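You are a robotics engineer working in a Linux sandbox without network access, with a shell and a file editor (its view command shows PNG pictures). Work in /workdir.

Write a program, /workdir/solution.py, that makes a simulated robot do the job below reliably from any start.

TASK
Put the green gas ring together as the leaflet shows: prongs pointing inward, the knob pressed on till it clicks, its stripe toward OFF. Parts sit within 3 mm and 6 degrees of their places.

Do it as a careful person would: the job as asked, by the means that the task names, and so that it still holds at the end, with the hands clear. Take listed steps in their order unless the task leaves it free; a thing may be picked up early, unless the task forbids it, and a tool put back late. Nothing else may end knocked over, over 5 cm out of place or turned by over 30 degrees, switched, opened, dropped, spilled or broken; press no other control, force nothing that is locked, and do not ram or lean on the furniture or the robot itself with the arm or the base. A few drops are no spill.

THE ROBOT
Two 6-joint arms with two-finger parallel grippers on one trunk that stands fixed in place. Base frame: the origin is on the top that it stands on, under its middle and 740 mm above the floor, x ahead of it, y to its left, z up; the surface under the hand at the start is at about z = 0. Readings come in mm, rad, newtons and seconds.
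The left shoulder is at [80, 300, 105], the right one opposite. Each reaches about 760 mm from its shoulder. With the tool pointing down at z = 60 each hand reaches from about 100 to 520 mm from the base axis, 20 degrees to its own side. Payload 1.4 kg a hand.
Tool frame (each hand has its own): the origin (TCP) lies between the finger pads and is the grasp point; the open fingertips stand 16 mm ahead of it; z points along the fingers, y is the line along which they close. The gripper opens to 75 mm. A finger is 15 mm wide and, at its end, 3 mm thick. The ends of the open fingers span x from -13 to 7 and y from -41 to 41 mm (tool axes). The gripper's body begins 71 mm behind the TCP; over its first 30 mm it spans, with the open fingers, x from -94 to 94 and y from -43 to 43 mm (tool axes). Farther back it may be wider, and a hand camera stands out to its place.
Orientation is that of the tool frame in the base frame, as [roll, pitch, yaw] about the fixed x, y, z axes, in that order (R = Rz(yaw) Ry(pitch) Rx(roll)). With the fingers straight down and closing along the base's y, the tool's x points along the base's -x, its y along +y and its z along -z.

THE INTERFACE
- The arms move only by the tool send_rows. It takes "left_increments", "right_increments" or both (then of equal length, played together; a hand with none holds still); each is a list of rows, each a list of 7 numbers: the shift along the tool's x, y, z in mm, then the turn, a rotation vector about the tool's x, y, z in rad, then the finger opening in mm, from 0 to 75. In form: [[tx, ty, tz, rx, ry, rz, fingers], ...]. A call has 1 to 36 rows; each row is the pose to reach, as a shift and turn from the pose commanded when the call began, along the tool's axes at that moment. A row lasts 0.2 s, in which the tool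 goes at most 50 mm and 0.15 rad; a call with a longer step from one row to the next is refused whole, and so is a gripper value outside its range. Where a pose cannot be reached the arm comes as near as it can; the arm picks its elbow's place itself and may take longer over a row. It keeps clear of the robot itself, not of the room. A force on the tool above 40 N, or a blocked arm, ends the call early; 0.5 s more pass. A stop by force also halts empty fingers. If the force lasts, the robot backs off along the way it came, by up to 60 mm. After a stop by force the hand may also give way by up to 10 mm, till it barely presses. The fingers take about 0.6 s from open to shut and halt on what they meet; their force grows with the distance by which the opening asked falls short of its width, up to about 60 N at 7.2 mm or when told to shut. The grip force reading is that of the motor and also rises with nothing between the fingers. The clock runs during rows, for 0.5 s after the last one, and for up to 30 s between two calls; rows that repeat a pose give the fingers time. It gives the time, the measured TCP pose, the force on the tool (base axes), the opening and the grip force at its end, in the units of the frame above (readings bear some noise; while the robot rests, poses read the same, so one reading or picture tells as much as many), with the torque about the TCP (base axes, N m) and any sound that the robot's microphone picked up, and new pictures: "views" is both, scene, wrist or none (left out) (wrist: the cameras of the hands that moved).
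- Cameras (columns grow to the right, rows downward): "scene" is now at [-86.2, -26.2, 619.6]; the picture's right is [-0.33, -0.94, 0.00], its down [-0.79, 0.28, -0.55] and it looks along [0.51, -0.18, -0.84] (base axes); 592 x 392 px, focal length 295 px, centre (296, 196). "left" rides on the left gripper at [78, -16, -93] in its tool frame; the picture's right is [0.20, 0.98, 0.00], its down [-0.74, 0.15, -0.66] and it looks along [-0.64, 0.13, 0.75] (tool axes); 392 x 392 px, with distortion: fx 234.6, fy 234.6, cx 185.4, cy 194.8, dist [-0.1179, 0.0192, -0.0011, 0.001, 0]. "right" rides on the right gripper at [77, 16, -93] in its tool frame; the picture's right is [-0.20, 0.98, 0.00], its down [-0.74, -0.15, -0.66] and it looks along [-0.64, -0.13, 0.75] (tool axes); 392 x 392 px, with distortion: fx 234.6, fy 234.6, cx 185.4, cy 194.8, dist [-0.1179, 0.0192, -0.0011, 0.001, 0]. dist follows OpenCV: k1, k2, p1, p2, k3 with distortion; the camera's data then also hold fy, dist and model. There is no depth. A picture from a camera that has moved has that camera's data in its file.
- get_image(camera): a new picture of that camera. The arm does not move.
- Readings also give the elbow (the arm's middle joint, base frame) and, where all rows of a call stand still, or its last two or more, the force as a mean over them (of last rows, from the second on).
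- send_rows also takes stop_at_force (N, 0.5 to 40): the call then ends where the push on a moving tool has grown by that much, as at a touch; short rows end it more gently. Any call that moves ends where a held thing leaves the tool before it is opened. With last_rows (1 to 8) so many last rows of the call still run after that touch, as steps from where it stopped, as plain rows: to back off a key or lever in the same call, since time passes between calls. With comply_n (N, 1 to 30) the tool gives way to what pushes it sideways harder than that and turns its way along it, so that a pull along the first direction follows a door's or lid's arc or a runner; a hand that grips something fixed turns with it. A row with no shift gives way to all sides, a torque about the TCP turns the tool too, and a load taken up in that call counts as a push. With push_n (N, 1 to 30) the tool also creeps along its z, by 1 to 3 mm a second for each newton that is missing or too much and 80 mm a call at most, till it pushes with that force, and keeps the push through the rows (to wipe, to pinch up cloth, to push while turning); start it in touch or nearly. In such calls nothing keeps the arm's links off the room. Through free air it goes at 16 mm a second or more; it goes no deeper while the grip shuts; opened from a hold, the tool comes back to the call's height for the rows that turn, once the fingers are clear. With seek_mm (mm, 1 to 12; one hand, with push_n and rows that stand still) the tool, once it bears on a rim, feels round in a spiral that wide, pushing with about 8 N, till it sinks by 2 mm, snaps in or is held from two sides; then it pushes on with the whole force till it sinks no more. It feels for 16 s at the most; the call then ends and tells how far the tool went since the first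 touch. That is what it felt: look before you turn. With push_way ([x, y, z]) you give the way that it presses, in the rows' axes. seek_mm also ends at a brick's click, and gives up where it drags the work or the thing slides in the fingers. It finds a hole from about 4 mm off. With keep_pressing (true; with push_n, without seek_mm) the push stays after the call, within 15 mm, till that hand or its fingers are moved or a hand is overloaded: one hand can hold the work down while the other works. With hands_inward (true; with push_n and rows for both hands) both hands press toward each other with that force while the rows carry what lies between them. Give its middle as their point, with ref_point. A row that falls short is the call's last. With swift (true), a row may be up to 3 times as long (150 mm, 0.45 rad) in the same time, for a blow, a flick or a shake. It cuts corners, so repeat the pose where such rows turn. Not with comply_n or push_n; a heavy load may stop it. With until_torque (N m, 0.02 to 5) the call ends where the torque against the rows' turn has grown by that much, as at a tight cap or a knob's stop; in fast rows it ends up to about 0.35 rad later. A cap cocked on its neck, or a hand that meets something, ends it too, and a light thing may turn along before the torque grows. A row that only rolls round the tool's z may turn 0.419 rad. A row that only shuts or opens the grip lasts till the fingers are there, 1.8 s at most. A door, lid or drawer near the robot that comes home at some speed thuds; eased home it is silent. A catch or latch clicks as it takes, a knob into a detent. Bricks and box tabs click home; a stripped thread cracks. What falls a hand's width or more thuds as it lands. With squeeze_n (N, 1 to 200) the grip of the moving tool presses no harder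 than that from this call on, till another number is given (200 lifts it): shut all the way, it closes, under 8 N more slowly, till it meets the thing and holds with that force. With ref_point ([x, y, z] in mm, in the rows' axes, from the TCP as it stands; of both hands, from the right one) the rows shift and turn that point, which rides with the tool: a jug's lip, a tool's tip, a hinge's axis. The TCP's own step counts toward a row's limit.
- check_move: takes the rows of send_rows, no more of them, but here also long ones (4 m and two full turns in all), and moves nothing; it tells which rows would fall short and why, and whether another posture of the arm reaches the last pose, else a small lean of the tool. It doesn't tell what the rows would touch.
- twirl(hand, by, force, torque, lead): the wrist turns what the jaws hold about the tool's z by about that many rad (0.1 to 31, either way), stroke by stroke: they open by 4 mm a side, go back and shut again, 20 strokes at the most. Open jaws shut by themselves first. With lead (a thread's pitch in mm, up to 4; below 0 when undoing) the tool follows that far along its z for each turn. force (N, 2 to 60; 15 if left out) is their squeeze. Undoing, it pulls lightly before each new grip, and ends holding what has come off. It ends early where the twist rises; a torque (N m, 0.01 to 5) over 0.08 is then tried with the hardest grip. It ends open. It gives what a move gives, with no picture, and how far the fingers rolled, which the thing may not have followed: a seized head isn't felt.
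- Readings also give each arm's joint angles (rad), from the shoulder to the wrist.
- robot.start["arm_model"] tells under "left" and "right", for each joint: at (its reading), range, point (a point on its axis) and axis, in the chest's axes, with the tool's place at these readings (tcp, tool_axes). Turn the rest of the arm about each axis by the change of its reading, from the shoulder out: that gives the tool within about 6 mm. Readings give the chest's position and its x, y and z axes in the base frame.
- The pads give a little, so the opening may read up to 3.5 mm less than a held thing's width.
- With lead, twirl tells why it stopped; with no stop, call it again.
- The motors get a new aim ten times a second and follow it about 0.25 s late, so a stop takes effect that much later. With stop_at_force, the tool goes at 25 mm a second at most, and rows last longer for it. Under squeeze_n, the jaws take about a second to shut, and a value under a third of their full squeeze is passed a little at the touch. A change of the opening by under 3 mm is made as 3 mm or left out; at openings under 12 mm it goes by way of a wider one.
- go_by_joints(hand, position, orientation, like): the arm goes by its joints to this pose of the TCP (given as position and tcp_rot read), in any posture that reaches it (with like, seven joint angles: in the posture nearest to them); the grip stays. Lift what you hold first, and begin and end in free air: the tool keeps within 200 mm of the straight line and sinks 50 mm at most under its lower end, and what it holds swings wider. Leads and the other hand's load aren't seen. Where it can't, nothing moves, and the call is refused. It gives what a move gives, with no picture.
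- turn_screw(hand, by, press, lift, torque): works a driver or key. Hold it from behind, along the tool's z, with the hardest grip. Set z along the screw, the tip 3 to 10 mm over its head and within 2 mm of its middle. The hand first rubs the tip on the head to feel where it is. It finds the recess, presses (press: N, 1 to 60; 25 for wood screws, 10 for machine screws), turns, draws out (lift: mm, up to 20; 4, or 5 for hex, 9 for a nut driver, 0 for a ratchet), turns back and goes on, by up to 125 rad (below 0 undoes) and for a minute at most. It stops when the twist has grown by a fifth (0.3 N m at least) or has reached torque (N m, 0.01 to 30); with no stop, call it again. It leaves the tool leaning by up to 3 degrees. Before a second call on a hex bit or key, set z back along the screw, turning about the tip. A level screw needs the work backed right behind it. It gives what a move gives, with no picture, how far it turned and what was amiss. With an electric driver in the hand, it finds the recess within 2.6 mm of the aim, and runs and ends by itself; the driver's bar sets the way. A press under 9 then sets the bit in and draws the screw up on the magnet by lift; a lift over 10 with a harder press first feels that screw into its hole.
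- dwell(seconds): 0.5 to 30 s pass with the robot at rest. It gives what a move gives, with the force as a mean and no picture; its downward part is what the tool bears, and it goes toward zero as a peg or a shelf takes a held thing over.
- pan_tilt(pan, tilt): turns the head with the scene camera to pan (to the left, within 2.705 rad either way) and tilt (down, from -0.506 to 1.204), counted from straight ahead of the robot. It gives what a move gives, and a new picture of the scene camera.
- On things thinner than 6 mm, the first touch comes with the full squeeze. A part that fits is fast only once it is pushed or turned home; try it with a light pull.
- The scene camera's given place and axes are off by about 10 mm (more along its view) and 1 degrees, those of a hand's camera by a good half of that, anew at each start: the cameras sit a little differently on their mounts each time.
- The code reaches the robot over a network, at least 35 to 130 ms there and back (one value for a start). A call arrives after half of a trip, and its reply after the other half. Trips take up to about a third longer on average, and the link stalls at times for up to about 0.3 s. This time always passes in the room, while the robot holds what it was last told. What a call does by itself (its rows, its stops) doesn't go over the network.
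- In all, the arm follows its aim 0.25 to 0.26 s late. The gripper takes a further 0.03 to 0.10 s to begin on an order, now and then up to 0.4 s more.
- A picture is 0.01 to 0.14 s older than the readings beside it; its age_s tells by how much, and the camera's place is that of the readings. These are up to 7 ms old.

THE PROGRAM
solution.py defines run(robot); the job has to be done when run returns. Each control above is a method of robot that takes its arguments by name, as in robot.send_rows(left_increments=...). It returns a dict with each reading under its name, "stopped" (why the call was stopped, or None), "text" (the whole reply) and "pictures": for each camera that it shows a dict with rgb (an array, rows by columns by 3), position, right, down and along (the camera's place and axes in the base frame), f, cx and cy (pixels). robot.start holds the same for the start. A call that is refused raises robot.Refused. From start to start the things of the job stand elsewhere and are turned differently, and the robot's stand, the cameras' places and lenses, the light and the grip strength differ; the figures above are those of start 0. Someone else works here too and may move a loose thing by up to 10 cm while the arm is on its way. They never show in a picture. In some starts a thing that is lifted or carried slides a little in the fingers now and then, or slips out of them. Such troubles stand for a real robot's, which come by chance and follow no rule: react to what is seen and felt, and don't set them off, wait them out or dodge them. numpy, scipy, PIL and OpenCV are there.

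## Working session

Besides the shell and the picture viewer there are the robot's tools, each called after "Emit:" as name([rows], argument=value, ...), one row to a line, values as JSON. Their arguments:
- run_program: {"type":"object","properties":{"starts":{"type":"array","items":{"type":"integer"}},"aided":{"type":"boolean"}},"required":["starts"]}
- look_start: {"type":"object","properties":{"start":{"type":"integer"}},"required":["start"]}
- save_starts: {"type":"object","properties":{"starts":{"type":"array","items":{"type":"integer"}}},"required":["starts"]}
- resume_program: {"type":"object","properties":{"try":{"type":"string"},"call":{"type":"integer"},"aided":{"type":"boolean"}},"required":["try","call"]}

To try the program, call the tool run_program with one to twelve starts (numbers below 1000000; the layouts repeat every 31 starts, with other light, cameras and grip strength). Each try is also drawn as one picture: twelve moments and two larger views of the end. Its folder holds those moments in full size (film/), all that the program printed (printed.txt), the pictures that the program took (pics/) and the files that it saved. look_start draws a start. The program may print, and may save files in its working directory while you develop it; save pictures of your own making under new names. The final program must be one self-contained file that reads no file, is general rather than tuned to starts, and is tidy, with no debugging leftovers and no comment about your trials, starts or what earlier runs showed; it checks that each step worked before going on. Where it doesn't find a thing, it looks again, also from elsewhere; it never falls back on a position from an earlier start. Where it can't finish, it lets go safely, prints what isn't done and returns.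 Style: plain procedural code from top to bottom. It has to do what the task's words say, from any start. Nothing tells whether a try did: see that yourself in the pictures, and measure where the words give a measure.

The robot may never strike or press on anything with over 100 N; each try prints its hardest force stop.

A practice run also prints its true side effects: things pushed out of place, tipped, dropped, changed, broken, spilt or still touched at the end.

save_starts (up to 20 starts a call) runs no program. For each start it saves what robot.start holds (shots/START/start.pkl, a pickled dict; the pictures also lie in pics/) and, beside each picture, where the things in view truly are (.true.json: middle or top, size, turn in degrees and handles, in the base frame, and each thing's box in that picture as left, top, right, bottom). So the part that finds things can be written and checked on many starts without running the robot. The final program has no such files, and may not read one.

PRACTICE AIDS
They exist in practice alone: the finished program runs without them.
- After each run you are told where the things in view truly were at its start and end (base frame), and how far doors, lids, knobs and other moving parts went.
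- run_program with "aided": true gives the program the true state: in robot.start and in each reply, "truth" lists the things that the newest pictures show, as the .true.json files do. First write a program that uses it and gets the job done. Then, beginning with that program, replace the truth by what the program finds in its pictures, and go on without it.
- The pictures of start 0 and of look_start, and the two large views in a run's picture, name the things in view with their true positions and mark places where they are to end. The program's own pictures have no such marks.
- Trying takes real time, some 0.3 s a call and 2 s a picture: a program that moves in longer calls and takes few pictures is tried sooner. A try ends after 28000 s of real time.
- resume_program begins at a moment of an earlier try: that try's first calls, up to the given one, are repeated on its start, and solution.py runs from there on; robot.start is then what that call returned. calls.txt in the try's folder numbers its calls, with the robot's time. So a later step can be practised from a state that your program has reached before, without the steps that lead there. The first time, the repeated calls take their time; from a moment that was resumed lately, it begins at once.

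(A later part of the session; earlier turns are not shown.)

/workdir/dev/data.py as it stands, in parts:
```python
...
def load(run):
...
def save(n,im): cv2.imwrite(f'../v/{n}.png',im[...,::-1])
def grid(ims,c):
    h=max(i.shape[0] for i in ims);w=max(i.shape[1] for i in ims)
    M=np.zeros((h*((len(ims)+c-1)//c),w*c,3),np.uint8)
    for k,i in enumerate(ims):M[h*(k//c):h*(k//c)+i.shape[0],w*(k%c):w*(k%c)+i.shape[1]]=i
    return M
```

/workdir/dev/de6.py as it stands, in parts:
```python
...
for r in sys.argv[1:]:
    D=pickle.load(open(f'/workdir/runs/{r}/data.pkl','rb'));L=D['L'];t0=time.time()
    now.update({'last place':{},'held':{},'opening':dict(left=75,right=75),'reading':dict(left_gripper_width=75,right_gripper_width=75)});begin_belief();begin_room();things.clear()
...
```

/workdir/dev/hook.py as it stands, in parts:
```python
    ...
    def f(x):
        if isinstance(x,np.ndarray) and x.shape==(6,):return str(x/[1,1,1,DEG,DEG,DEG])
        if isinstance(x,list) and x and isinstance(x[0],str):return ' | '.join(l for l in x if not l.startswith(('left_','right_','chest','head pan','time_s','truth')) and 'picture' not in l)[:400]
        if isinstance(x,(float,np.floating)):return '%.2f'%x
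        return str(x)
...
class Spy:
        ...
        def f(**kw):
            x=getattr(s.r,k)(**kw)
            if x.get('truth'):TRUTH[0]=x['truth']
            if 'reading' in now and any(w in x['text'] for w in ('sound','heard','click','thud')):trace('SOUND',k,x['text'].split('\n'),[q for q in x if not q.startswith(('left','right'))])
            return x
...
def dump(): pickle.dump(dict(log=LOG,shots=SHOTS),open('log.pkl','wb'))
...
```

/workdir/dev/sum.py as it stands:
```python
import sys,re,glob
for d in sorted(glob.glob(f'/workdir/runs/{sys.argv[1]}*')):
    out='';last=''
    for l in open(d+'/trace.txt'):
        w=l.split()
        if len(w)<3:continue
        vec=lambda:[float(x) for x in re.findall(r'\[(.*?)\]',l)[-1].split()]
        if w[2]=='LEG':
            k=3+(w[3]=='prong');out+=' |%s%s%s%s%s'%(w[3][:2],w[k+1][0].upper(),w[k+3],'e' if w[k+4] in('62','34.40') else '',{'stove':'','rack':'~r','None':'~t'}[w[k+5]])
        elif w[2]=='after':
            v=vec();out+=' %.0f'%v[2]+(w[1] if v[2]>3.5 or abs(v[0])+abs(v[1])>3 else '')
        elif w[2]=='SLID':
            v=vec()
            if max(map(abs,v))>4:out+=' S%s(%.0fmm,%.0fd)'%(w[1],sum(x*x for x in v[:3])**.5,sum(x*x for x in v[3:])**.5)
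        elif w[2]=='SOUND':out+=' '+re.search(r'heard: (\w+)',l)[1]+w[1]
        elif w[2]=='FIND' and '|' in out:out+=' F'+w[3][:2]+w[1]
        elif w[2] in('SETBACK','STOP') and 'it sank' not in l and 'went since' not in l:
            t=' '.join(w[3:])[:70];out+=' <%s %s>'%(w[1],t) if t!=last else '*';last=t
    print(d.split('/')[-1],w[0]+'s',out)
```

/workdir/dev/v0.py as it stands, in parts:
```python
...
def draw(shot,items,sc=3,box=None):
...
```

Emit:
run_program(starts=[34,48,57,49,32,47])

```text
start 34: the program ran to its end; ended at 14249 s after 4339 calls; force stops 0; side effects: gr finger0 is still touched; picture: runs/022_start34/film.png
truly, at the start (base frame, mm): gas ring body middle [331.0, 110.0, 37.0], turned -96.0 degrees; enamel drip dish middle [413.0, 429.0, 10.0], turned -134.0 degrees; burner head middle [243.0, 321.0, 16.0], turned 0.0 degrees; brass flame ring middle [160.0, 298.0, 7.0], turned -14.0 degrees; burner cap middle [163.0, -98.0, 8.0], turned -157.0 degrees; iron pot prong middle [309.0, -92.0, 44.0], turned -155.0 degrees; iron pot prong middle [325.0, -128.0, 44.0], turned -155.0 degrees; iron pot prong middle [342.0, -165.0, 44.0], turned -155.0 degrees; iron pot prong middle [359.0, -201.0, 44.0], turned -155.0 degrees; gas ring knob middle [450.0, -138.0, 14.0], turned -106.0 degrees; wooden plunger middle [370.0, -385.0, 29.0], turned -90.0 degrees; drain plate middle [275.0, -385.0, 6.0], turned -90.0 degrees; support rack middle [316.0, -155.0, 12.0], turned -65.0 degrees; rubber buffer middle [197.0, -355.0, 8.0], turned 90.0 degrees; leaflet middle [605.0, 75.0, 133.0], turned -90.0 degrees; press bar middle [380.0, -585.0, 7.0], turned -90.0 degrees
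truly, at the end (base frame, mm): gas ring body middle [333.0, 110.0, 37.0], turned -96.0 degrees; enamel drip dish middle [341.0, 108.0, 66.0], turned 150.0 degrees; burner head middle [341.0, 109.0, 77.0], turned -50.0 degrees; brass flame ring middle [341.0, 108.0, 93.0], turned 18.0 degrees; burner cap middle [341.0, 108.0, 102.0], turned -151.0 degrees; iron pot prong middle [99.0, 381.0, 155.0], turned 65.0 degrees; iron pot prong middle [325.0, -128.0, 44.0], turned -155.0 degrees; iron pot prong middle [342.0, -165.0, 44.0], turned -155.0 degrees; iron pot prong middle [359.0, -201.0, 44.0], turned -155.0 degrees; gas ring knob middle [450.0, -138.0, 14.0], turned -106.0 degrees; rubber buffer middle [197.0, -420.0, 8.0], turned 90.0 degrees; rubber buffer middle [197.0, -355.0, 8.0], turned 90.0 degrees; drain plate middle [275.0, -385.0, 6.0], turned -90.0 degrees; tofu press base middle [255.0, -585.0, 67.0], turned -90.0 degrees; wooden plunger middle [370.0, -385.0, 29.0], turned -90.0 degrees; support rack middle [316.0, -155.0, 12.0], turned -65.0 degrees
Not done: prong 0, prong 1, prong 2, prong 3, knob

start 48: the program ran to its end; ended at 6805 s after 2198 calls; force stops 0; side effects: gr finger2 is still touched; picture: runs/022_start48/film.png
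truly, at the start (base frame, mm): gas ring body middle [361.0, -138.0, 37.0], turned -42.0 degrees; enamel drip dish middle [138.0, 113.0, 10.0], turned -142.0 degrees; burner head middle [263.0, 40.0, 16.0], turned -61.0 degrees; brass flame ring middle [184.0, -27.0, 7.0], turned -124.0 degrees; burner cap middle [395.0, -484.0, 8.0], turned -123.0 degrees; iron pot prong middle [534.0, -208.0, 44.0], turned -116.0 degrees; iron pot prong middle [570.0, -225.0, 44.0], turned -116.0 degrees; iron pot prong middle [606.0, -243.0, 44.0], turned -116.0 degrees; iron pot prong middle [642.0, -261.0, 44.0], turned -116.0 degrees; gas ring knob middle [379.0, -379.0, 14.0], turned -64.0 degrees; support rack middle [579.0, -252.0, 12.0], turned -26.0 degrees; rubber buffer middle [602.0, -536.0, 8.0], turned 135.0 degrees; leaflet middle [548.0, 49.0, 133.0], turned -42.0 degrees; drain plate middle [679.0, -502.0, 6.0], turned -45.0 degrees; wooden plunger middle [746.0, -435.0, 29.0], turned -45.0 degrees
truly, at the end (base frame, mm): gas ring body middle [363.0, -138.0, 37.0], turned -42.0 degrees; enamel drip dish middle [370.0, -132.0, 66.0], turned 156.0 degrees; burner head middle [369.0, -132.0, 77.0], turned -108.0 degrees; brass flame ring middle [369.0, -132.0, 93.0], turned -99.0 degrees; burner cap middle [369.0, -132.0, 102.0], turned -50.0 degrees; iron pot prong middle [437.0, -128.0, 90.0], turned 3.0 degrees; iron pot prong middle [365.0, -64.0, 90.0], turned 93.0 degrees; iron pot prong middle [102.0, -381.0, 153.0], turned 148.0 degrees; gas ring knob middle [379.0, -379.0, 14.0], turned -64.0 degrees; leaflet middle [-103.0, 674.0, 133.0], turned -45.0 degrees; tomato cup middle [-205.0, 240.0, 21.0], turned -31.0 degrees; bean cup middle [-276.0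, 304.0, 21.0], turned -39.0 degrees
Not done: prong 2, prong 3, knob

start 57: the program ran to its end; ended at 2254 s after 1050 calls; force stops 0; side effects: none; picture: runs/022_start57/film.png
truly, at the start (base frame, mm): gas ring body middle [355.0, -157.0, 37.0], turned -45.0 degrees; enamel drip dish middle [199.0, -24.0, 10.0], turned 33.0 degrees; burner head middle [94.0, -127.0, 16.0], turned -155.0 degrees; brass flame ring middle [170.0, 144.0, 7.0], turned -101.0 degrees; burner cap middle [497.0, -487.0, 8.0], turned 161.0 degrees; iron pot prong middle [497.0, -253.0, 44.0], turned -150.0 degrees; iron pot prong middle [517.0, -288.0, 44.0], turned -150.0 degrees; iron pot prong middle [537.0, -322.0, 44.0], turned -150.0 degrees; iron pot prong middle [557.0, -357.0, 44.0], turned -150.0 degrees; gas ring knob middle [702.0, -248.0, 14.0], turned 66.0 degrees; leaflet middle [498.0, 112.0, 133.0], turned -52.0 degrees; rubber buffer middle [602.0, -536.0, 8.0], turned 135.0 degrees
truly, at the end (base frame, mm): gas ring body middle [355.0, -157.0, 37.0], turned -45.0 degrees; enamel drip dish middle [361.0, -151.0, 66.0], turned 54.0 degrees; burner head middle [361.0, -151.0, 77.0], turned 151.0 degrees; brass flame ring middle [361.0, -151.0, 93.0], turned -142.0 degrees; burner cap middle [362.0, -151.0, 102.0], turned -121.0 degrees; iron pot prong middle [429.0, -151.0, 90.0], turned 0.0 degrees; iron pot prong middle [360.0, -83.0, 90.0], turned 89.0 degrees; iron pot prong middle [361.0, -219.0, 90.0], turned -90.0 degrees; iron pot prong middle [293.0, -151.0, 90.0], turned -179.0 degrees; gas ring knob middle [698.0, -233.0, 14.0], turned 63.0 degrees; leaflet middle [-103.0, 674.0, 133.0], turned -45.0 degrees; tomato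 cup middle [-205.0, 240.0, 21.0], turned -31.0 degrees; bean cup middle [-276.0, 304.0, 21.0], turned -39.0 degrees; support rack middle [508.0, -315.0, 12.0], turned -60.0 degrees
Not done: knob

start 49: the program ran to its end; ended at 1390 s after 587 calls; force stops 0; side effects: none; picture: runs/022_start49/film.png
truly, at the start (base frame, mm): gas ring body middle [260.0, 393.0, 37.0], turned -86.0 degrees; enamel drip dish middle [329.0, 737.0, 10.0], turned -56.0 degrees; burner head middle [68.0, 636.0, 16.0], turned 51.0 degrees; brass flame ring middle [203.0, 580.0, 7.0], turned -70.0 degrees; burner cap middle [132.0, 173.0, 8.0], turned -15.0 degrees; iron pot prong middle [357.0, 214.0, 44.0], turned 173.0 degrees; iron pot prong middle [352.0, 175.0, 44.0], turned 173.0 degrees; iron pot prong middle [347.0, 135.0, 44.0], turned 173.0 degrees; iron pot prong middle [341.0, 95.0, 44.0], turned 173.0 degrees; gas ring knob middle [440.0, 153.0, 14.0], turned 100.0 degrees; press bar middle [380.0, -285.0, 7.0], turned -90.0 degrees; leaflet middle [569.0, -285.0, 133.0], turned -90.0 degrees; tofu press base middle [255.0, -285.0, 67.0], turned -90.0 degrees; support rack middle [329.0, 157.0, 12.0], turned -97.0 degrees; long side board middle [335.0, -452.0, 40.0], turned -180.0 degrees; leaflet middle [579.0, 382.0, 133.0], turned -89.0 degrees
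truly, at the end (base frame, mm): gas ring body middle [260.0, 393.0, 37.0], turned -86.0 degrees; enamel drip dish middle [267.0, 394.0, 66.0], turned 20.0 degrees; burner head middle [268.0, 394.0, 77.0], turned -19.0 degrees; brass flame ring middle [268.0, 393.0, 93.0], turned 4.0 degrees; burner cap middle [268.0, 394.0, 102.0], turned 72.0 degrees; iron pot prong middle [224.0, 342.0, 90.0], turned -131.0 degrees; iron pot prong middle [217.0, 439.0, 90.0], turned 140.0 degrees; iron pot prong middle [313.0, 445.0, 90.0], turned 49.0 degrees; iron pot prong middle [319.0, 349.0, 90.0], turned -41.0 degrees; gas ring knob middle [156.0, 386.0, 73.0], turned -83.0 degrees; tofu press base middle [255.0, -285.0, 67.0], turned -90.0 degrees; long side board middle [335.0, -452.0, 40.0], turned -180.0 degrees; long side board middle [335.0, -494.0, 40.0], turned -180.0 degrees; long board rack middle [335.0, -473.0, 10.0], turned -90.0 degrees; rubber buffer middle [197.0, -120.0, 8.0], turned 90.0 degrees; press bar middle [380.0, -285.0, 7.0], turned -90.0 degrees
The gas ring is put together.

start 32: the program ran to its end; ended at 6713 s after 2157 calls; force stops 0; side effects: gr finger2 is still touched; picture: runs/022_start32/film.png
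truly, at the start (base frame, mm): gas ring body middle [327.0, 528.0, 37.0], turned -89.0 degrees; enamel drip dish middle [315.0, 819.0, 10.0], turned -108.0 degrees; burner head middle [77.0, 610.0, 16.0], turned 156.0 degrees; brass flame ring middle [101.0, 763.0, 7.0], turned -13.0 degrees; burner cap middle [241.0, 231.0, 8.0], turned -26.0 degrees; iron pot prong middle [379.0, 329.0, 44.0], turned -166.0 degrees; iron pot prong middle [388.0, 290.0, 44.0], turned -166.0 degrees; iron pot prong middle [398.0, 251.0, 44.0], turned -166.0 degrees; iron pot prong middle [407.0, 212.0, 44.0], turned -166.0 degrees; gas ring knob middle [231.0, 343.0, 14.0], turned -137.0 degrees; support rack middle [373.0, 265.0, 12.0], turned -76.0 degrees; long side board middle [335.0, -352.0, 40.0], turned -180.0 degrees; long side board middle [335.0, -394.0, 40.0], turned -180.0 degrees; long board rack middle [335.0, -373.0, 10.0], turned -90.0 degrees; press bar middle [380.0, -185.0, 7.0], turned -90.0 degrees; leaflet middle [569.0, -185.0, 133.0], turned -90.0 degrees
truly, at the end (base frame, mm): gas ring body middle [324.0, 611.0, 37.0], turned -92.0 degrees; enamel drip dish middle [333.0, 611.0, 66.0], turned -133.0 degrees; burner cap middle [333.0, 611.0, 102.0], turned 115.0 degrees; iron pot prong middle [383.0, 657.0, 90.0], turned 43.0 degrees; iron pot prong middle [379.0, 561.0, 90.0], turned -47.0 degrees; iron pot prong middle [125.0, 418.0, 143.0], turned -116.0 degrees; iron pot prong middle [514.0, 289.0, 44.0], turned -178.0 degrees; long side board middle [335.0, -394.0, 40.0], turned -180.0 degrees; long side board middle [335.0, -352.0, 40.0], turned -180.0 degrees; long board rack middle [335.0, -373.0, 10.0], turned -90.0 degrees; tofu press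 base middle [255.0, -185.0, 67.0], turned -90.0 degrees; press bar middle [380.0, -185.0, 7.0], turned -90.0 degrees; rubber buffer middle [197.0, 45.0, 8.0], turned 90.0 degrees; support rack middle [492.0, 349.0, 12.0], turned -87.0 degrees; rubber buffer middle [197.0, -20.0, 8.0], turned 90.0 degrees
Not done: prong 2, prong 3, knob

start 47: the program ran to its end; ended at 5033 s after 1717 calls; force stops 0; side effects: none; picture: runs/022_start47/film.png
truly, at the start (base frame, mm): gas ring body middle [300.0, 387.0, 37.0], turned -89.0 degrees; enamel drip dish middle [325.0, 693.0, 10.0], turned 103.0 degrees; burner head middle [110.0, 582.0, 16.0], turned 89.0 degrees; brass flame ring middle [193.0, 548.0, 7.0], turned 85.0 degrees; burner cap middle [414.0, 28.0, 8.0], turned 79.0 degrees; iron pot prong middle [271.0, 205.0, 44.0], turned 158.0 degrees; iron pot prong middle [256.0, 168.0, 44.0], turned 158.0 degrees; iron pot prong middle [241.0, 131.0, 44.0], turned 158.0 degrees; iron pot prong middle [226.0, 94.0, 44.0], turned 158.0 degrees; gas ring knob middle [519.0, 211.0, 14.0], turned -7.0 degrees; press bar middle [380.0, -285.0, 7.0], turned -90.0 degrees; leaflet middle [569.0, -285.0, 133.0], turned -90.0 degrees; tofu press base middle [255.0, -285.0, 67.0], turned -90.0 degrees; long side board middle [335.0, -452.0, 40.0], turned -180.0 degrees; long board rack middle [335.0, -473.0, 10.0], turned -90.0 degrees; long side board middle [335.0, -494.0, 40.0], turned -180.0 degrees
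truly, at the end (base frame, mm): gas ring body middle [301.0, 388.0, 37.0], turned -89.0 degrees; enamel drip dish middle [309.0, 388.0, 66.0], turned 129.0 degrees; burner cap middle [309.0, 388.0, 102.0], turned -135.0 degrees; iron pot prong middle [271.0, 205.0, 44.0], turned 158.0 degrees; iron pot prong middle [256.0, 168.0, 44.0], turned 158.0 degrees; iron pot prong middle [241.0, 131.0, 44.0], turned 158.0 degrees; iron pot prong middle [471.0, 434.0, 3.0], turned 144.0 degrees; gas ring knob middle [519.0, 211.0, 14.0], turned -7.0 degrees; tofu press base middle [255.0, -285.0, 67.0], turned -90.0 degrees; long side board middle [335.0, -452.0, 40.0], turned -180.0 degrees; long side board middle [335.0, -494.0, 40.0], turned -180.0 degrees; long board rack middle [335.0, -473.0, 10.0], turned -90.0 degrees; support rack middle [230.0, 157.0, 12.0], turned -112.0 degrees; press bar middle [380.0, -285.0, 7.0], turned -90.0 degrees; rubber buffer middle [197.0, -120.0, 8.0], turned 90.0 degrees; drain plate middle [275.0, -85.0, 6.0], turned -90.0 degrees
Not done: prong 0, prong 1, prong 2, prong 3, knob
```

```bash
cd /workdir/dev; python3 sum.py 022 | cut -c1-1500
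```

```text
022_start32 6708s  <#7 lost sight of the stove>** |diL8 2 |heL8 1 |riL16 2 |caL16 -1 |prL-10 0 |prL29 2 |prL-10 6#122 |prL-10 10#136 10#144 11#152 12#160 <#160 the prong 2 does not go into its place> 30#168 17#176 16#184 16#192* 31#200 18#208 17#216 18#224* 19#232 19#240 20#248 20#256* 35#264 34#272 34#280 34#288* <#288 no way to carry the prong 2>** 33#296 33#304 33#312 32#320 <#320 the prong 2 does not go into its place> 18#328 19#336 19#344 19#352* <#352 no way to carry the prong 2>** 33#360 33#368 32#376 30#384 <#384 the prong 2 does not go into its place> 16#392 17#400 17#408 17#416* <#416 no way to carry the prong 2>** 30#424 29#432 29#440 29#448 <#448 the prong 2 does not go into its place> 16#456 15#464 16#472 16#480* <#480 no way to carry the prong 2>*
022_start34 14240s  |diL8 4#33 |heL8 0 |riL-27 4#55 1 |caL8 -1 |prR16 5#86 |prL16 S#92(9mm,7d) S#93(4mm,0d) S#94(4mm,2d) S#97(6mm,4d) 28#100 29#108 29#116 29#124 <#124 the prong 0 does not go into its place> 29#132 30#140 30#148 29#156* 31#164 31#172 S#178(5mm,3d) 12#180 12#188* S#189(12mm,5d) 31#196 36#204 37#212 34#220* 35#228 34#236 37#244 37#252* 37#260 38#268 38#276 38#284* 37#292 37#300 36#308 38#316* 38#324 38#332 37#340 37#348* S#352(2mm,4d) 33#356 S#359(6mm,3d) 35#364 34#372 34#380* 33#388 33#396 34#404 34#412* S#414(5mm,3d) 33#420 33#428 34#436 35#444* 33#452 33#460 34#468 34#476* 36#484 36#492 37#500 37#508* 37#516 34#524 34#532 35#540* 38#548 36#556 35#564 35#572* 34#580 35#588 34#596 34#604* 24#612 25#620 22#628 23#636* 34#644 33#652 34#660 35#668* 36#676 35#684 35#692 35#700* 36#708 36#716 36#724 37#732* 35#740 34#748 35#756 35#764* 21#772 24#780 20#788 22#796* 33#804 33#812 33#820 33#828* 35#836 35#844 36#852 37#860* 36#868 37#876 37#884 37#892*
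022_start47 5026s  <#7 lost sight of the stove> |diL8 5#46 |heL8 2 |riL0 1 |caL29 -1#78 |prL8 -1 |prL8 S#94(13mm,8d) 30#101 30#109 30#117 15#125 <#125 the prong 3 does not go into its place> 15#133 15#141 15#149 16#157* 17#165 17#173 16#176 16#179* 16#184 16#187 17#190 16#194* 16#198 15#201 16#205 15#208* S#209(7mm,3d) 14#213 13#218 13#221 13#224* 13#228 13#231 13#234 13#237* 13#241 13#245 13#248 13#251* 16#256 16#259 15#262 14#267* 14#272 14#276 14#279 13#283* 10#288 11#292 10#297 12#300* 11#305 10#309 11#312 11#316* 10#320 10#323 11#326 10#329* 13#336 13#339 13#343 13#347* 13#352 12#356 12#361 12#365* 9#371 10#374 11#377 11#380* 10#384 11#387 10#390 10#393* 10#397 10#401 10#405 11#408* 14#413 14#417 13#420 13#425* 13#430 13#433 13#437 13#440* 9#445 11#448 10#453 10#456* 11#461 10#465 11#468 10#473* 10#477 <#478 stopped in row 9 (left hand): the held thing left the tool; the comman> <#478 the left arm was stopped: stopped in row 9 (left hand): the held thing> Fpr#478 <#513 the prong 3 is nowhere to be seen>
022_start48 6801s  |diR8 3 |heR8 0 |riR8 1 |caR8 -1 |prR23 0 |prR16 -0 |prR-19 -1 |prR8 -0 |prR46 S#116(6mm,6d) 22#116 S#118(7mm,6d) 22#124 37#132 25#140 <#140 the prong 2 does not go into its place> 24#148 12#156 8#162 9#166* 10#170 8#178 8#186 8#194* <#194 no way to carry the prong 2>* 9#198 6#206 4#210 4#214 <#214 the prong 2 does not go into its place> 3#218 7#223 1#226 9#230* 8#234 2#241 9#247 7#255* <#255 no way to carry the prong 2>* 9#259 7#267 7#275 8#283 <#283 the prong 2 does not go into its place> S#284(5mm,6d) 3#287 23#295 25#303 25#311* 26#319 26#327 26#335 27#343* <#343 no way to carry the prong 2>* 10#351 8#354 8#362 6#370 <#370 the prong 2 does not go into its place> 27#378 9#386 11#394 28#402* 10#406 10#409 11#413 11#417* <#417 no way to carry the prong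 2>* 11#424 11#432 11#440 11#448 <#448 the prong 2 does not go into its place> 10#456 11#464 11#472 9#480* 27#488 28#496 29#504 29#512* <#512 no way to carry the prong 2>*
022_start49 1386s  |diL8 1 |heL8 1 |riL8 1 |caL8 -0 |prL8 -2 |prL0 -2 |prL8 -1 |prL8 0 |prL8 -1 |prL8 0 |knL8e S#120(5mm,7d) 5#125 5#128 S#129(3mm,9d) S#130(3mm,9d) 5#133 S#134(3mm,9d) S#135(3mm,8d) 5#139 <#139 the knob does not go into its place> 5#143 S#144(3mm,9d) S#145(3mm,8d) 5#148 5#151 5#154* 5#158 5#161 5#164 5#167* -2 |knL8e snap#180 0
022_start57 2246s  |diR8 4#33 |heR8 2 |riR16 1#53 |caR16 -1 |prR16 1 |prR16 -1 |prR16 -0 |prR8 -1 |prR16 1 |prR23 0 |knR44e~t <#126 lost sight of the knob> Fkn#126 |knR49~t* Fkn#132 |knR49~t* Fkn#137 |knR44e~t* Fkn#141 |knR44e~t* Fkn#147 |knR44e~t* Fkn#150 |knR49~t* Fkn#156 |knR44e~t* Fkn#162 |knR49~t* Fkn#169 |knR44e~t* Fkn#174 |knR49~t* Fkn#180 |knR44e~t* Fkn#186* Fkn#188 |knR44e~t* Fkn#195 |knR44e~t* Fkn#203 |knR49~t* Fkn#210 |knR49~t* Fkn#218 |knR44e~t* Fkn#224 |knR44e~t* Fkn#232 |knR49~t* Fkn#239 |knR44e~t* Fkn#245 |knR44e~t* Fkn#252 |knR44e~t* Fkn#257* Fkn#259 |knR44e~t*
```

```bash
cd /workdir/runs; ls -ld --time-style=full-iso 021* 022* | awk '{print $7,$9}'; grep -n -E "#(7[6-9]|8[0-9]|9[0-9]|10[0-2]) " 022_start34/trace.txt | grep -v -E "  fit|settle" | cut -d: -f2- | cut -c1-260
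```

```text
14:51:07.039097206 021_start17
14:56:21.219083097 021_start18
14:51:05.903097257 021_start26
14:53:37.635090443 021_start3
17:34:45.098656288 022_start32
21:23:28.506039985 022_start34
17:11:22.438719280 022_start47
18:24:21.038522642 022_start48
15:39:32.518966724 022_start49
15:46:46.066947254 022_start57
650 #76    held cap 0.64 0.64
650 #76 after cap [ 0.59 -0.79 -1.32 -0.2  -0.58 -0.27]
654 #77 placed cap 0.55 285 [ 0.65 -0.76 -1.34 -0.32  0.2   0.  ] 
667 #78 LEG prong 0 right 6.81 16 6 stove [-62. -62.]
696 #81 grip prong 0 [ 0.21  0.12  0.08  0.04  0.55 -0.26]
700 #82    held prong 0 0.73 0.80
703 #83    held prong 0 0.68 0.69
703 #83 align prong 0 [-1.51 -1.87 54.12  0.04 -0.03  0.3 ]
708 #84    held prong 0 0.62 0.64
708 #84 align prong 0 [-1.7  -0.54 24.18 -0.61  1.03  0.1 ]
724 #85    held prong 0 0.67 0.68
724 #85 align prong 0 [ 0.13 -0.29 18.34 -0.06  0.    0.16]
744 #85 press right joints allow a turn about the tool's z of: [1.571, -2.618] | the right tool went since the first touch: [0.0, -0.3, 0.0]
745 #85 clicked False
745 #86    held prong 0 0.70 0.75
745 #86 after prong 0 [ 1.13  0.15  5.15  0.76 -1.96 -0.51]
749 #87 placed prong 0 0.33 163 [ 0.28 -1.83 -0.1  -0.27  0.24 -8.97] 
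768 #88 LEG prong 0 left 7.14 16 6 stove [ 62. -62.]
789 #91 grip prong 0 [-0.22  0.84 -1.66 -0.6   0.28  0.07]
794 #92    held prong 0 0.31 0.79
794 #92 SLID prong 0 [ 8.97  0.75 -0.35 -0.53 -6.32  3.13]
799 #93    held prong 0 0.58 0.81
799 #93 SLID prong 0 [ 4.2  -0.18  0.34 -0.23  0.03 -0.08]
799 #93 align prong 0 [ 7.38  3.05 52.48 -0.06 -0.52 -1.02]
808 #94    held prong 0 0.62 0.75
808 #94 SLID prong 0 [ 4.24  0.21 -0.47  0.27 -2.42  0.18]
808 #94 align prong 0 [ 5.33 -1.66 28.08  0.31 -2.82  0.49]
812 #95    held prong 0 0.79 0.80
812 #95 align prong 0 [ 0.21 -0.01 27.73 -0.01  0.13 -0.05]
828 #96    held prong 0 0.80 0.82
828 #96 align prong 0 [-1.3  -0.89 25.23 -0.11  0.8   0.24]
844 #97    held prong 0 0.53 0.75
844 #97 SLID prong 0 [-5.01  0.    3.32 -0.01  4.1  -0.02]
844 #97 align prong 0 [-7.03 -0.36 28.73 -0.12  5.21 -0.33]
861 #98    held prong 0 0.77 0.78
861 #98 align prong 0 [-2.62  0.29 28.73  0.13  0.37 -0.04]
877 #99    held prong 0 0.53 0.76
877 #99 SLID prong 0 [ 1.82  0.08 -0.38  0.15  0.37  0.15]
877 #99 align prong 0 [-0.48  0.35 27.75 -0.12  1.71  0.14]
910 #99 press left joints allow a turn about the tool's z of: [1.745, -2.443] | the left tool went since the first touch: [-0.3, 0.3, -0.1]
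911 #99 clicked False
911 #100    held prong 0 0.77 0.76
911 #100 after prong 0 [-0.19 -0.17 28.31 -0.35  1.91 -0.08]
913 #101    held prong 0 0.76 0.79
913 #101 align prong 0 [-0.18 -0.16 28.15 -0.5   1.98 -0.13]
929 #102    held prong 0 0.76 0.78
929 #102 align prong 0 [-0.65 -0.25 28.04 -0.34  1.23  0.14]
```

```bash
cd /workdir/dev; cat sv.py; export OMP_NUM_THREADS=1; python3 sv.py 022_start34 87 90 91 92 93 97 99 100
```

```text
from v0 import *
import sys
L=pickle.load(open(f'/workdir/runs/{sys.argv[1]}/log.pkl','rb'))['shots']
ids=[int(a) for a in sys.argv[2:] if a.lstrip('-').isdigit()];raw='raw' in sys.argv
sc=2 if len(ids)<=6 else 1.5 if len(ids)<=9 else 1
ims=[]
for i in ids:
    x=L[i];s=dict(x['shot']);s['rgb']=(255*(s['rgb']/255)**.75).astype(np.uint8)
    im=draw(s,[] if raw else [(f['shape'],f['fit']['pose'] if f['fit'] else f['guess'],f['blockers'],f.get('free')) for f in x['fits']],sc,(20,0,372,290) if 'hand' in s else None)
    cv2.putText(im,str(i),(5,20),0,.7,(255,255,0),2);ims.append(im)
save('a',grid(ims,{1:1,2:2,4:2}.get(len(ids),3 if len(ids)<=9 else 5)))
```

View /workdir/v/a.png

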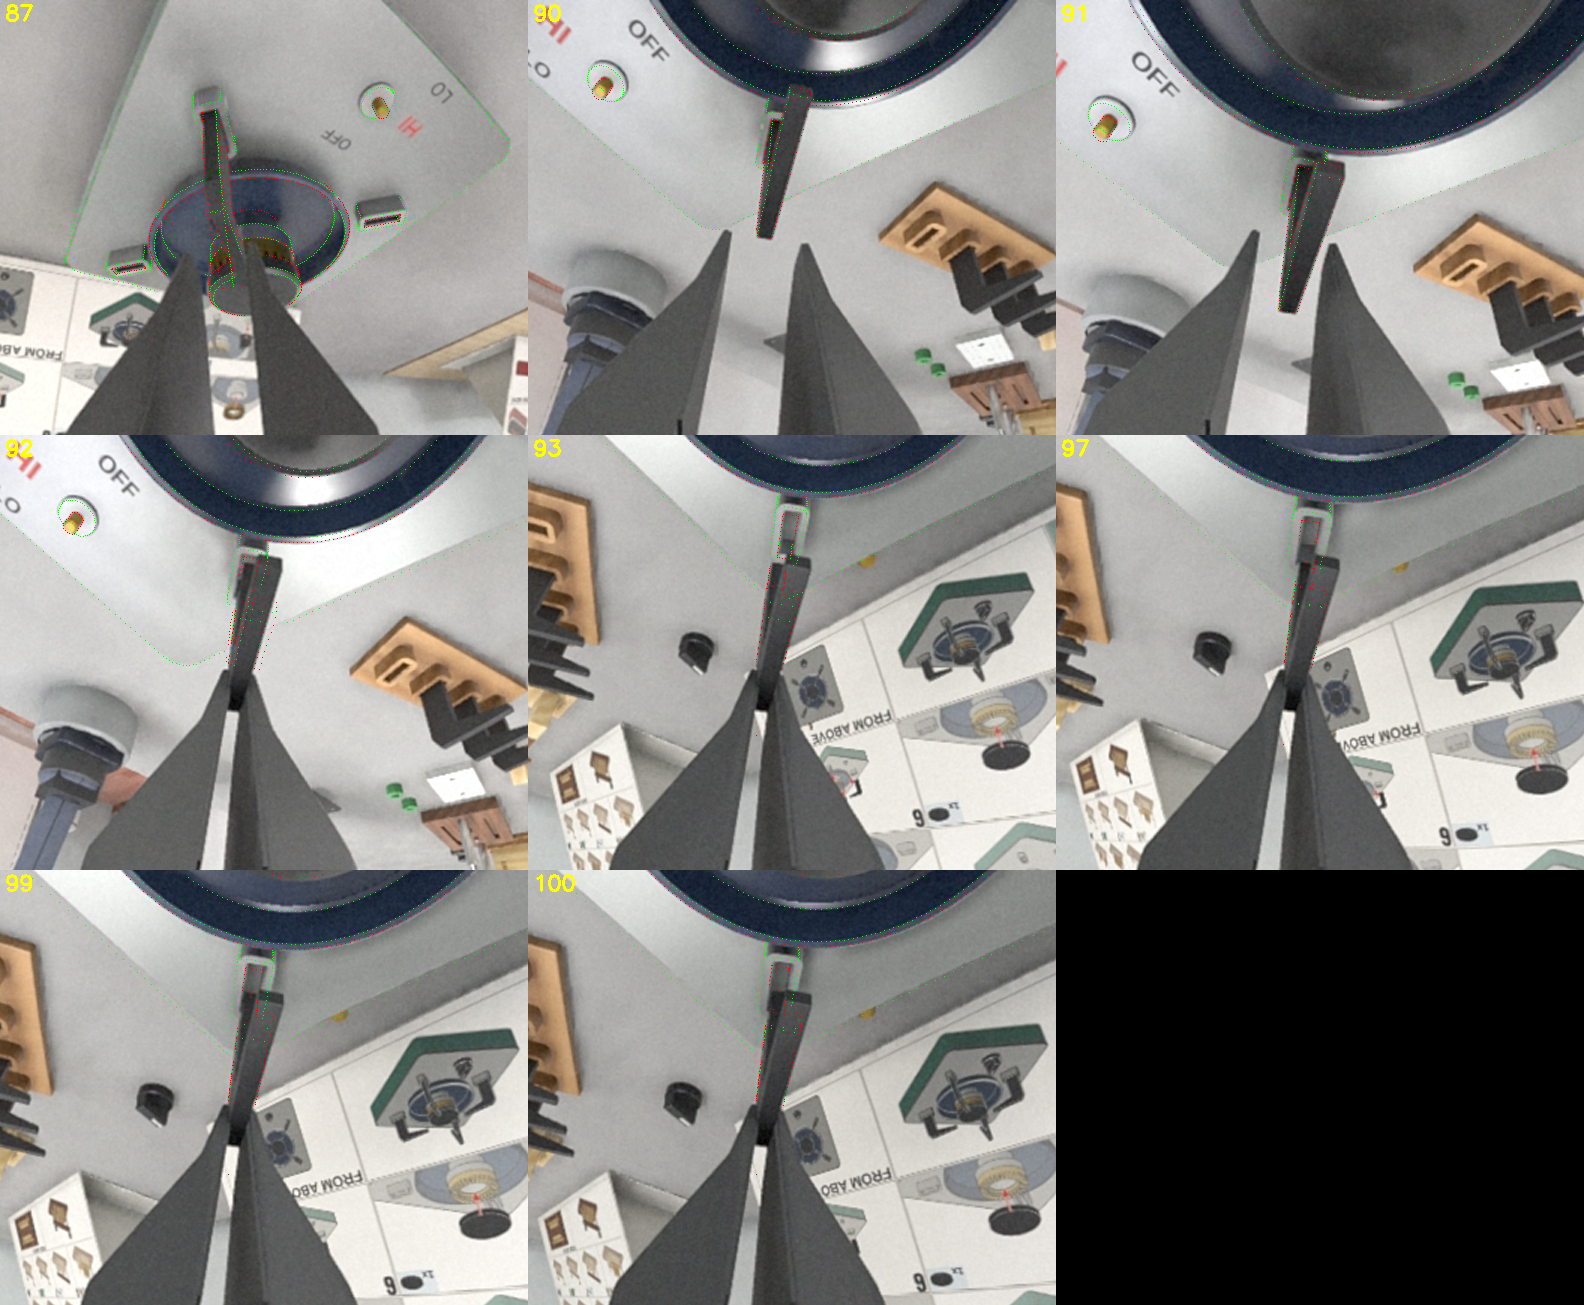

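```bash
cd /workdir/runs; for d in 022*; do echo $d $(ls -l --time-style=full-iso $d/pics | sed -n 2p | awk '{print $7}') $(ls -l --time-style=full-iso $d/pics | tail -1 | awk '{print $7}') $(du -sh $d | cut -f1); done; df -h /workdir | tail -1; ls 022_start34; ls 022_start34/film
```

```text
022_start32 00:00:00.000000000 00:00:00.000000000 468M
022_start34 00:00:00.000000000 00:00:00.000000000 986M
022_start47 00:00:00.000000000 00:00:00.000000000 549M
022_start48 00:00:00.000000000 00:00:00.000000000 565M
022_start49 00:00:00.000000000 00:00:00.000000000 209M
022_start57 00:00:00.000000000 00:00:00.000000000 255M
/dev/vda        252G  6.5G   75G   8% /
calls.txt
film
film.png
log.pkl
pics
printed.txt
solution.py
trace.txt
00_0s.png
01_179s.png
02_759s.png
03_1474s.png
04_2787s.png
05_3818s.png
06_4692s.png
07_6408s.png
08_8742s.png
09_10744s.png
10_12536s.png
11_14249s.png
```

```bash
cd /workdir/runs; f(){ awk -v a=$2 -v b=$3 '{n=substr($2,2)+0; if(n>=a&&n<=b)print}' $1/trace.txt | grep -v -E "  fit|settle|clicked" | sed 's/.*joints allow.*since the first touch/   press/' | cut -c1-200; }; f 022_start47 79 101; echo; f 022_start48 103 118; echo;  f 022_start32 113 136
```

```text
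526 #79 placed cap 0.54 226 [-0.28 -0.92 -0.86  0.48  0.51 -0.  ] 
533 #80 LEG prong 3 left 6.85 8 6 stove [-62.  62.]
549 #82 grip prong 3 [ 0.39  0.64 -0.23  0.72  0.45 -0.62]
554 #83    held prong 3 0.48 0.63
554 #83 SLID prong 3 [ 1.6  -0.04  0.33  0.04 -1.05  0.16]
560 #84    held prong 3 0.35 0.39
560 #84 align prong 3 [ 0.78  0.15 55.61  0.42  0.13 -0.08]
564 #85    held prong 3 0.50 0.53
564 #85 align prong 3 [ 0.52 -1.7  28.91 -0.49 -0.   -0.32]
573 #86    held prong 3 0.60 0.56
573 #86 align prong 3 [-0.19  0.07 18.04 -0.05 -0.05 -0.02]
   press: [-0.1, 0.6, -0.1]
593 #87    held prong 3 0.37 0.44
593 #87 after prong 3 [ 0.96  0.32 -0.8   0.43 -0.78  0.26]
597 #88 placed prong 3 0.29 159 [-0.03  0.59 -0.03 -0.12 -0.26  2.51] 
606 #89 LEG prong 3 left 6.67 8 6 stove [62. 62.]
623 #92 grip prong 3 [ 0.98 -1.5  -0.36  0.62  0.24  0.03]
627 #93    held prong 3 0.42 0.45
632 #94    held prong 3 0.39 0.78
632 #94 SLID prong 3 [10.87 -0.91  6.42 -1.63 -7.74  1.56]
632 #94 align prong 3 [11.68 -4.96 61.31 -1.89 -7.51  2.42]
637 #95    held prong 3 0.83 0.83
637 #95 align prong 3 [ 4.12 -0.88 28.66  0.12 -1.3   0.43]
653 #96    held prong 3 0.79 0.79
653 #96 align prong 3 [ 3.92 -0.86 28.01  0.24  0.2   0.05]
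669 #97    held prong 3 0.76 0.74
669 #97 align prong 3 [ 3.64 -0.68 28.1   0.34  0.54 -0.04]
686 #98    held prong 3 0.75 0.76
686 #98 align prong 3 [ 3.21 -0.41 28.39  0.28  0.68  0.07]
702 #99    held prong 3 0.78 0.78
702 #99 align prong 3 [ 2.98 -0.6  28.64  0.34  0.49  0.08]
718 #100    held prong 3 0.78 0.78
718 #100 align prong 3 [ 2.69 -0.81 28.63  0.41  0.65  0.1 ]
   press: [0.5, 0.1, 0.1]
752 #101    held prong 3 0.81 0.77
752 #101 after prong 3 [ 1.22 -0.6  29.68  0.09  1.36  1.31]

802 #103 placed prong 1 0.49 157 [-1.97 -0.86  1.31 -0.34 -6.27 -7.31] 
810 #104 LEG prong 2 right 9.31 46 6 stove [-62.  62.]
843 #107 grip prong 2 [-0.69 -0.89 -1.41  0.61 -0.36 -0.49]
848 #108    held prong 2 0.70 0.73
853 #109    held prong 2 0.65 0.61
853 #109 align prong 2 [-5.77 -3.33 48.34 -1.15  1.71  0.99]
858 #110    held prong 2 0.49 0.48
858 #110 align prong 2 [ 1.03  0.09 34.09 -0.13 -0.46 -0.1 ]
874 #111    held prong 2 0.19 0.36
874 #111 align prong 2 [17.04  1.79 27.57  1.29 -3.68 -1.7 ]
891 #112    held prong 2 0.51 0.47
891 #112 align prong 2 [ 1.6   0.75 28.   -0.26 -0.18 -0.22]
907 #113    held prong 2 0.41 0.40
907 #113 align prong 2 [ 1.41  0.65 21.29  0.16 -0.59  0.03]
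924 #114    held prong 2 0.46 0.41
924 #114 align prong 2 [ 1.56  0.7  21.31 -0.05 -0.64 -0.12]
940 #115    held prong 2 0.48 0.43
940 #115 align prong 2 [ 1.69  0.62 21.24  0.03 -0.58 -0.15]
   press: [0.6, -0.3, -0.5]
974 #116    held prong 2 0.38 0.81
974 #116 SLID prong 2 [ 4.56 -3.1   0.78 -2.31 -2.73 -4.45]
974 #116 after prong 2 [ 9.95 -1.36 22.11 -0.66 -5.93 -5.5 ]
976 #117    held prong 2 0.81 0.73
976 #117 align prong 2 [11.09 -1.48 22.19 -0.7  -6.45 -5.84]
992 #118    held prong 2 0.04 0.61
992 #118 SLID prong 2 [ 6.79  1.67  2.    1.45 -5.52 -0.32]
992 #118 align prong 2 [ 6.36 -1.77 25.51  0.72 -4.72 -0.85]

820 #115 grip prong 1 [ 0.35  0.82 -0.45 -0.17  0.93 -0.07]
824 #116    held prong 1 0.60 0.63
829 #117    held prong 1 0.44 0.46
829 #117 align prong 1 [ 4.08  0.82 52.93 -3.58 -1.49 -0.89]
834 #118    held prong 1 0.53 0.57
834 #118 align prong 1 [ 1.58  0.97 28.9   0.41 -0.34  0.11]
850 #119    held prong 1 0.60 0.59
850 #119 align prong 1 [ 0.81 -0.07 17.97  0.19  0.06  0.29]
866 #120    held prong 1 0.50 0.55
866 #120 align prong 1 [-0.15 -1.13 17.11 -0.16 -0.03 -0.14]
883 #121    held prong 1 0.52 0.48
883 #121 align prong 1 [-0.23  0.1  20.09 -0.06 -0.05 -0.18]
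   press: [-0.3, -0.2, -0.1]
902 #122    held prong 1 0.52 0.52
902 #122 after prong 1 [-0.82 -0.53  6.02 -1.13  0.41  0.73]
907 #123 placed prong 1 0.42 150 [ 0.07 -0.14  0.13 -0.05 -0.94  1.66] 
914 #124 LEG prong 2 left 7.96 -10 6 stove [-62.  62.]
931 #127 grip prong 2 [ 0.9   0.6   1.04 -0.27  0.95 -0.03]
935 #128    held prong 2 0.51 0.52
941 #129    held prong 2 0.40 0.42
941 #129 align prong 2 [ 5.18 -2.66 56.51  3.42 -0.4  -0.35]
946 #130    held prong 2 0.49 0.53
946 #130 align prong 2 [ 0.51  0.61 29.04 -0.09 -0.42  0.26]
962 #131    held prong 2 0.51 0.54
962 #131 align prong 2 [-1.22 -1.39 19.08 -0.44  0.3  -0.01]
978 #132    held prong 2 0.44 0.59
978 #132 SLID prong 2 [-2.44 -0.64 -0.61 -0.44  1.98 -0.04]
978 #132 align prong 2 [-3.64 -1.58 17.62 -0.62  2.14  0.07]
995 #133    held prong 2 0.62 0.61
995 #133 align prong 2 [-2.84 -1.72 18.98 -0.43 -0.52  0.03]
1011 #134    held prong 2 0.59 0.58
1011 #134 align prong 2 [-2.84 -1.76 19.47 -0.33  0.79  0.11]
1027 #135    held prong 2 0.56 0.56
1027 #135 align prong 2 [-2.92 -1.76 19.62 -0.54  0.89 -0.01]
   press: [-0.1, -0.1, 0.0]
1063 #136    held prong 2 0.41 0.41
1063 #136 after prong 2 [-3.72 -1.41  9.88  0.87  1.4  -0.76]
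```

```bash
cd /workdir/dev; export OMP_NUM_THREADS=1; cat > zv.py <<'E'
from v0 import *
import sys
# zoomed view: python3 zv.py u0 v0 u1 v1 sc RUN:id ...
u0,v0_,u1,v1,sc=map(int,sys.argv[1:6]);ims=[];C={}
for a in sys.argv[6:]:
    r,i=a.split(':');r=glob.glob(f'/workdir/runs/{r}')[0]
    if r not in C:C[r]=pickle.load(open(r+'/log.pkl','rb'))['shots']
    x=C[r][int(i)];s=dict(x['shot']);s['rgb']=(255*(s['rgb']/255)**.55).astype(np.uint8)
    b=(u0,v0_,u1,v1) if s['hand']=='left' else (371-u1,v0_,371-u0,v1)
    for F in ([],x['fits'][:1]+x['fits'][1:][-1:]):
        im=draw(s,[(f['shape'],f['fit']['pose'] if f['fit'] else f['guess'],f['blockers'],f.get('free')) for f in F],sc,b)
        cv2.putText(im,a[-9:],(5,20),0,.6,(255,255,0),2);ims.append(im)
save('a',grid(ims,min(len(ims),1600//((u1-u0)*sc))))
E
python3 - <<'E'
import pickle
# keep only the first 260 shots of the long runs
for s in (34,47,48,32):
    p=f'/workdir/runs/022_start{s}/log.pkl';d=pickle.load(open(p,'rb'));d['shots']=d['shots'][:170];d['log']=d['log'][:5]+d['log'][-1:];pickle.dump(d,open(p,'wb'))
E
python3 zv.py 145 40 205 200 4 022_start34:91 022_start34:92 022_start34:100 022_start47:92 022_start47:93 022_start47:101
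```

```text
(no output)
```

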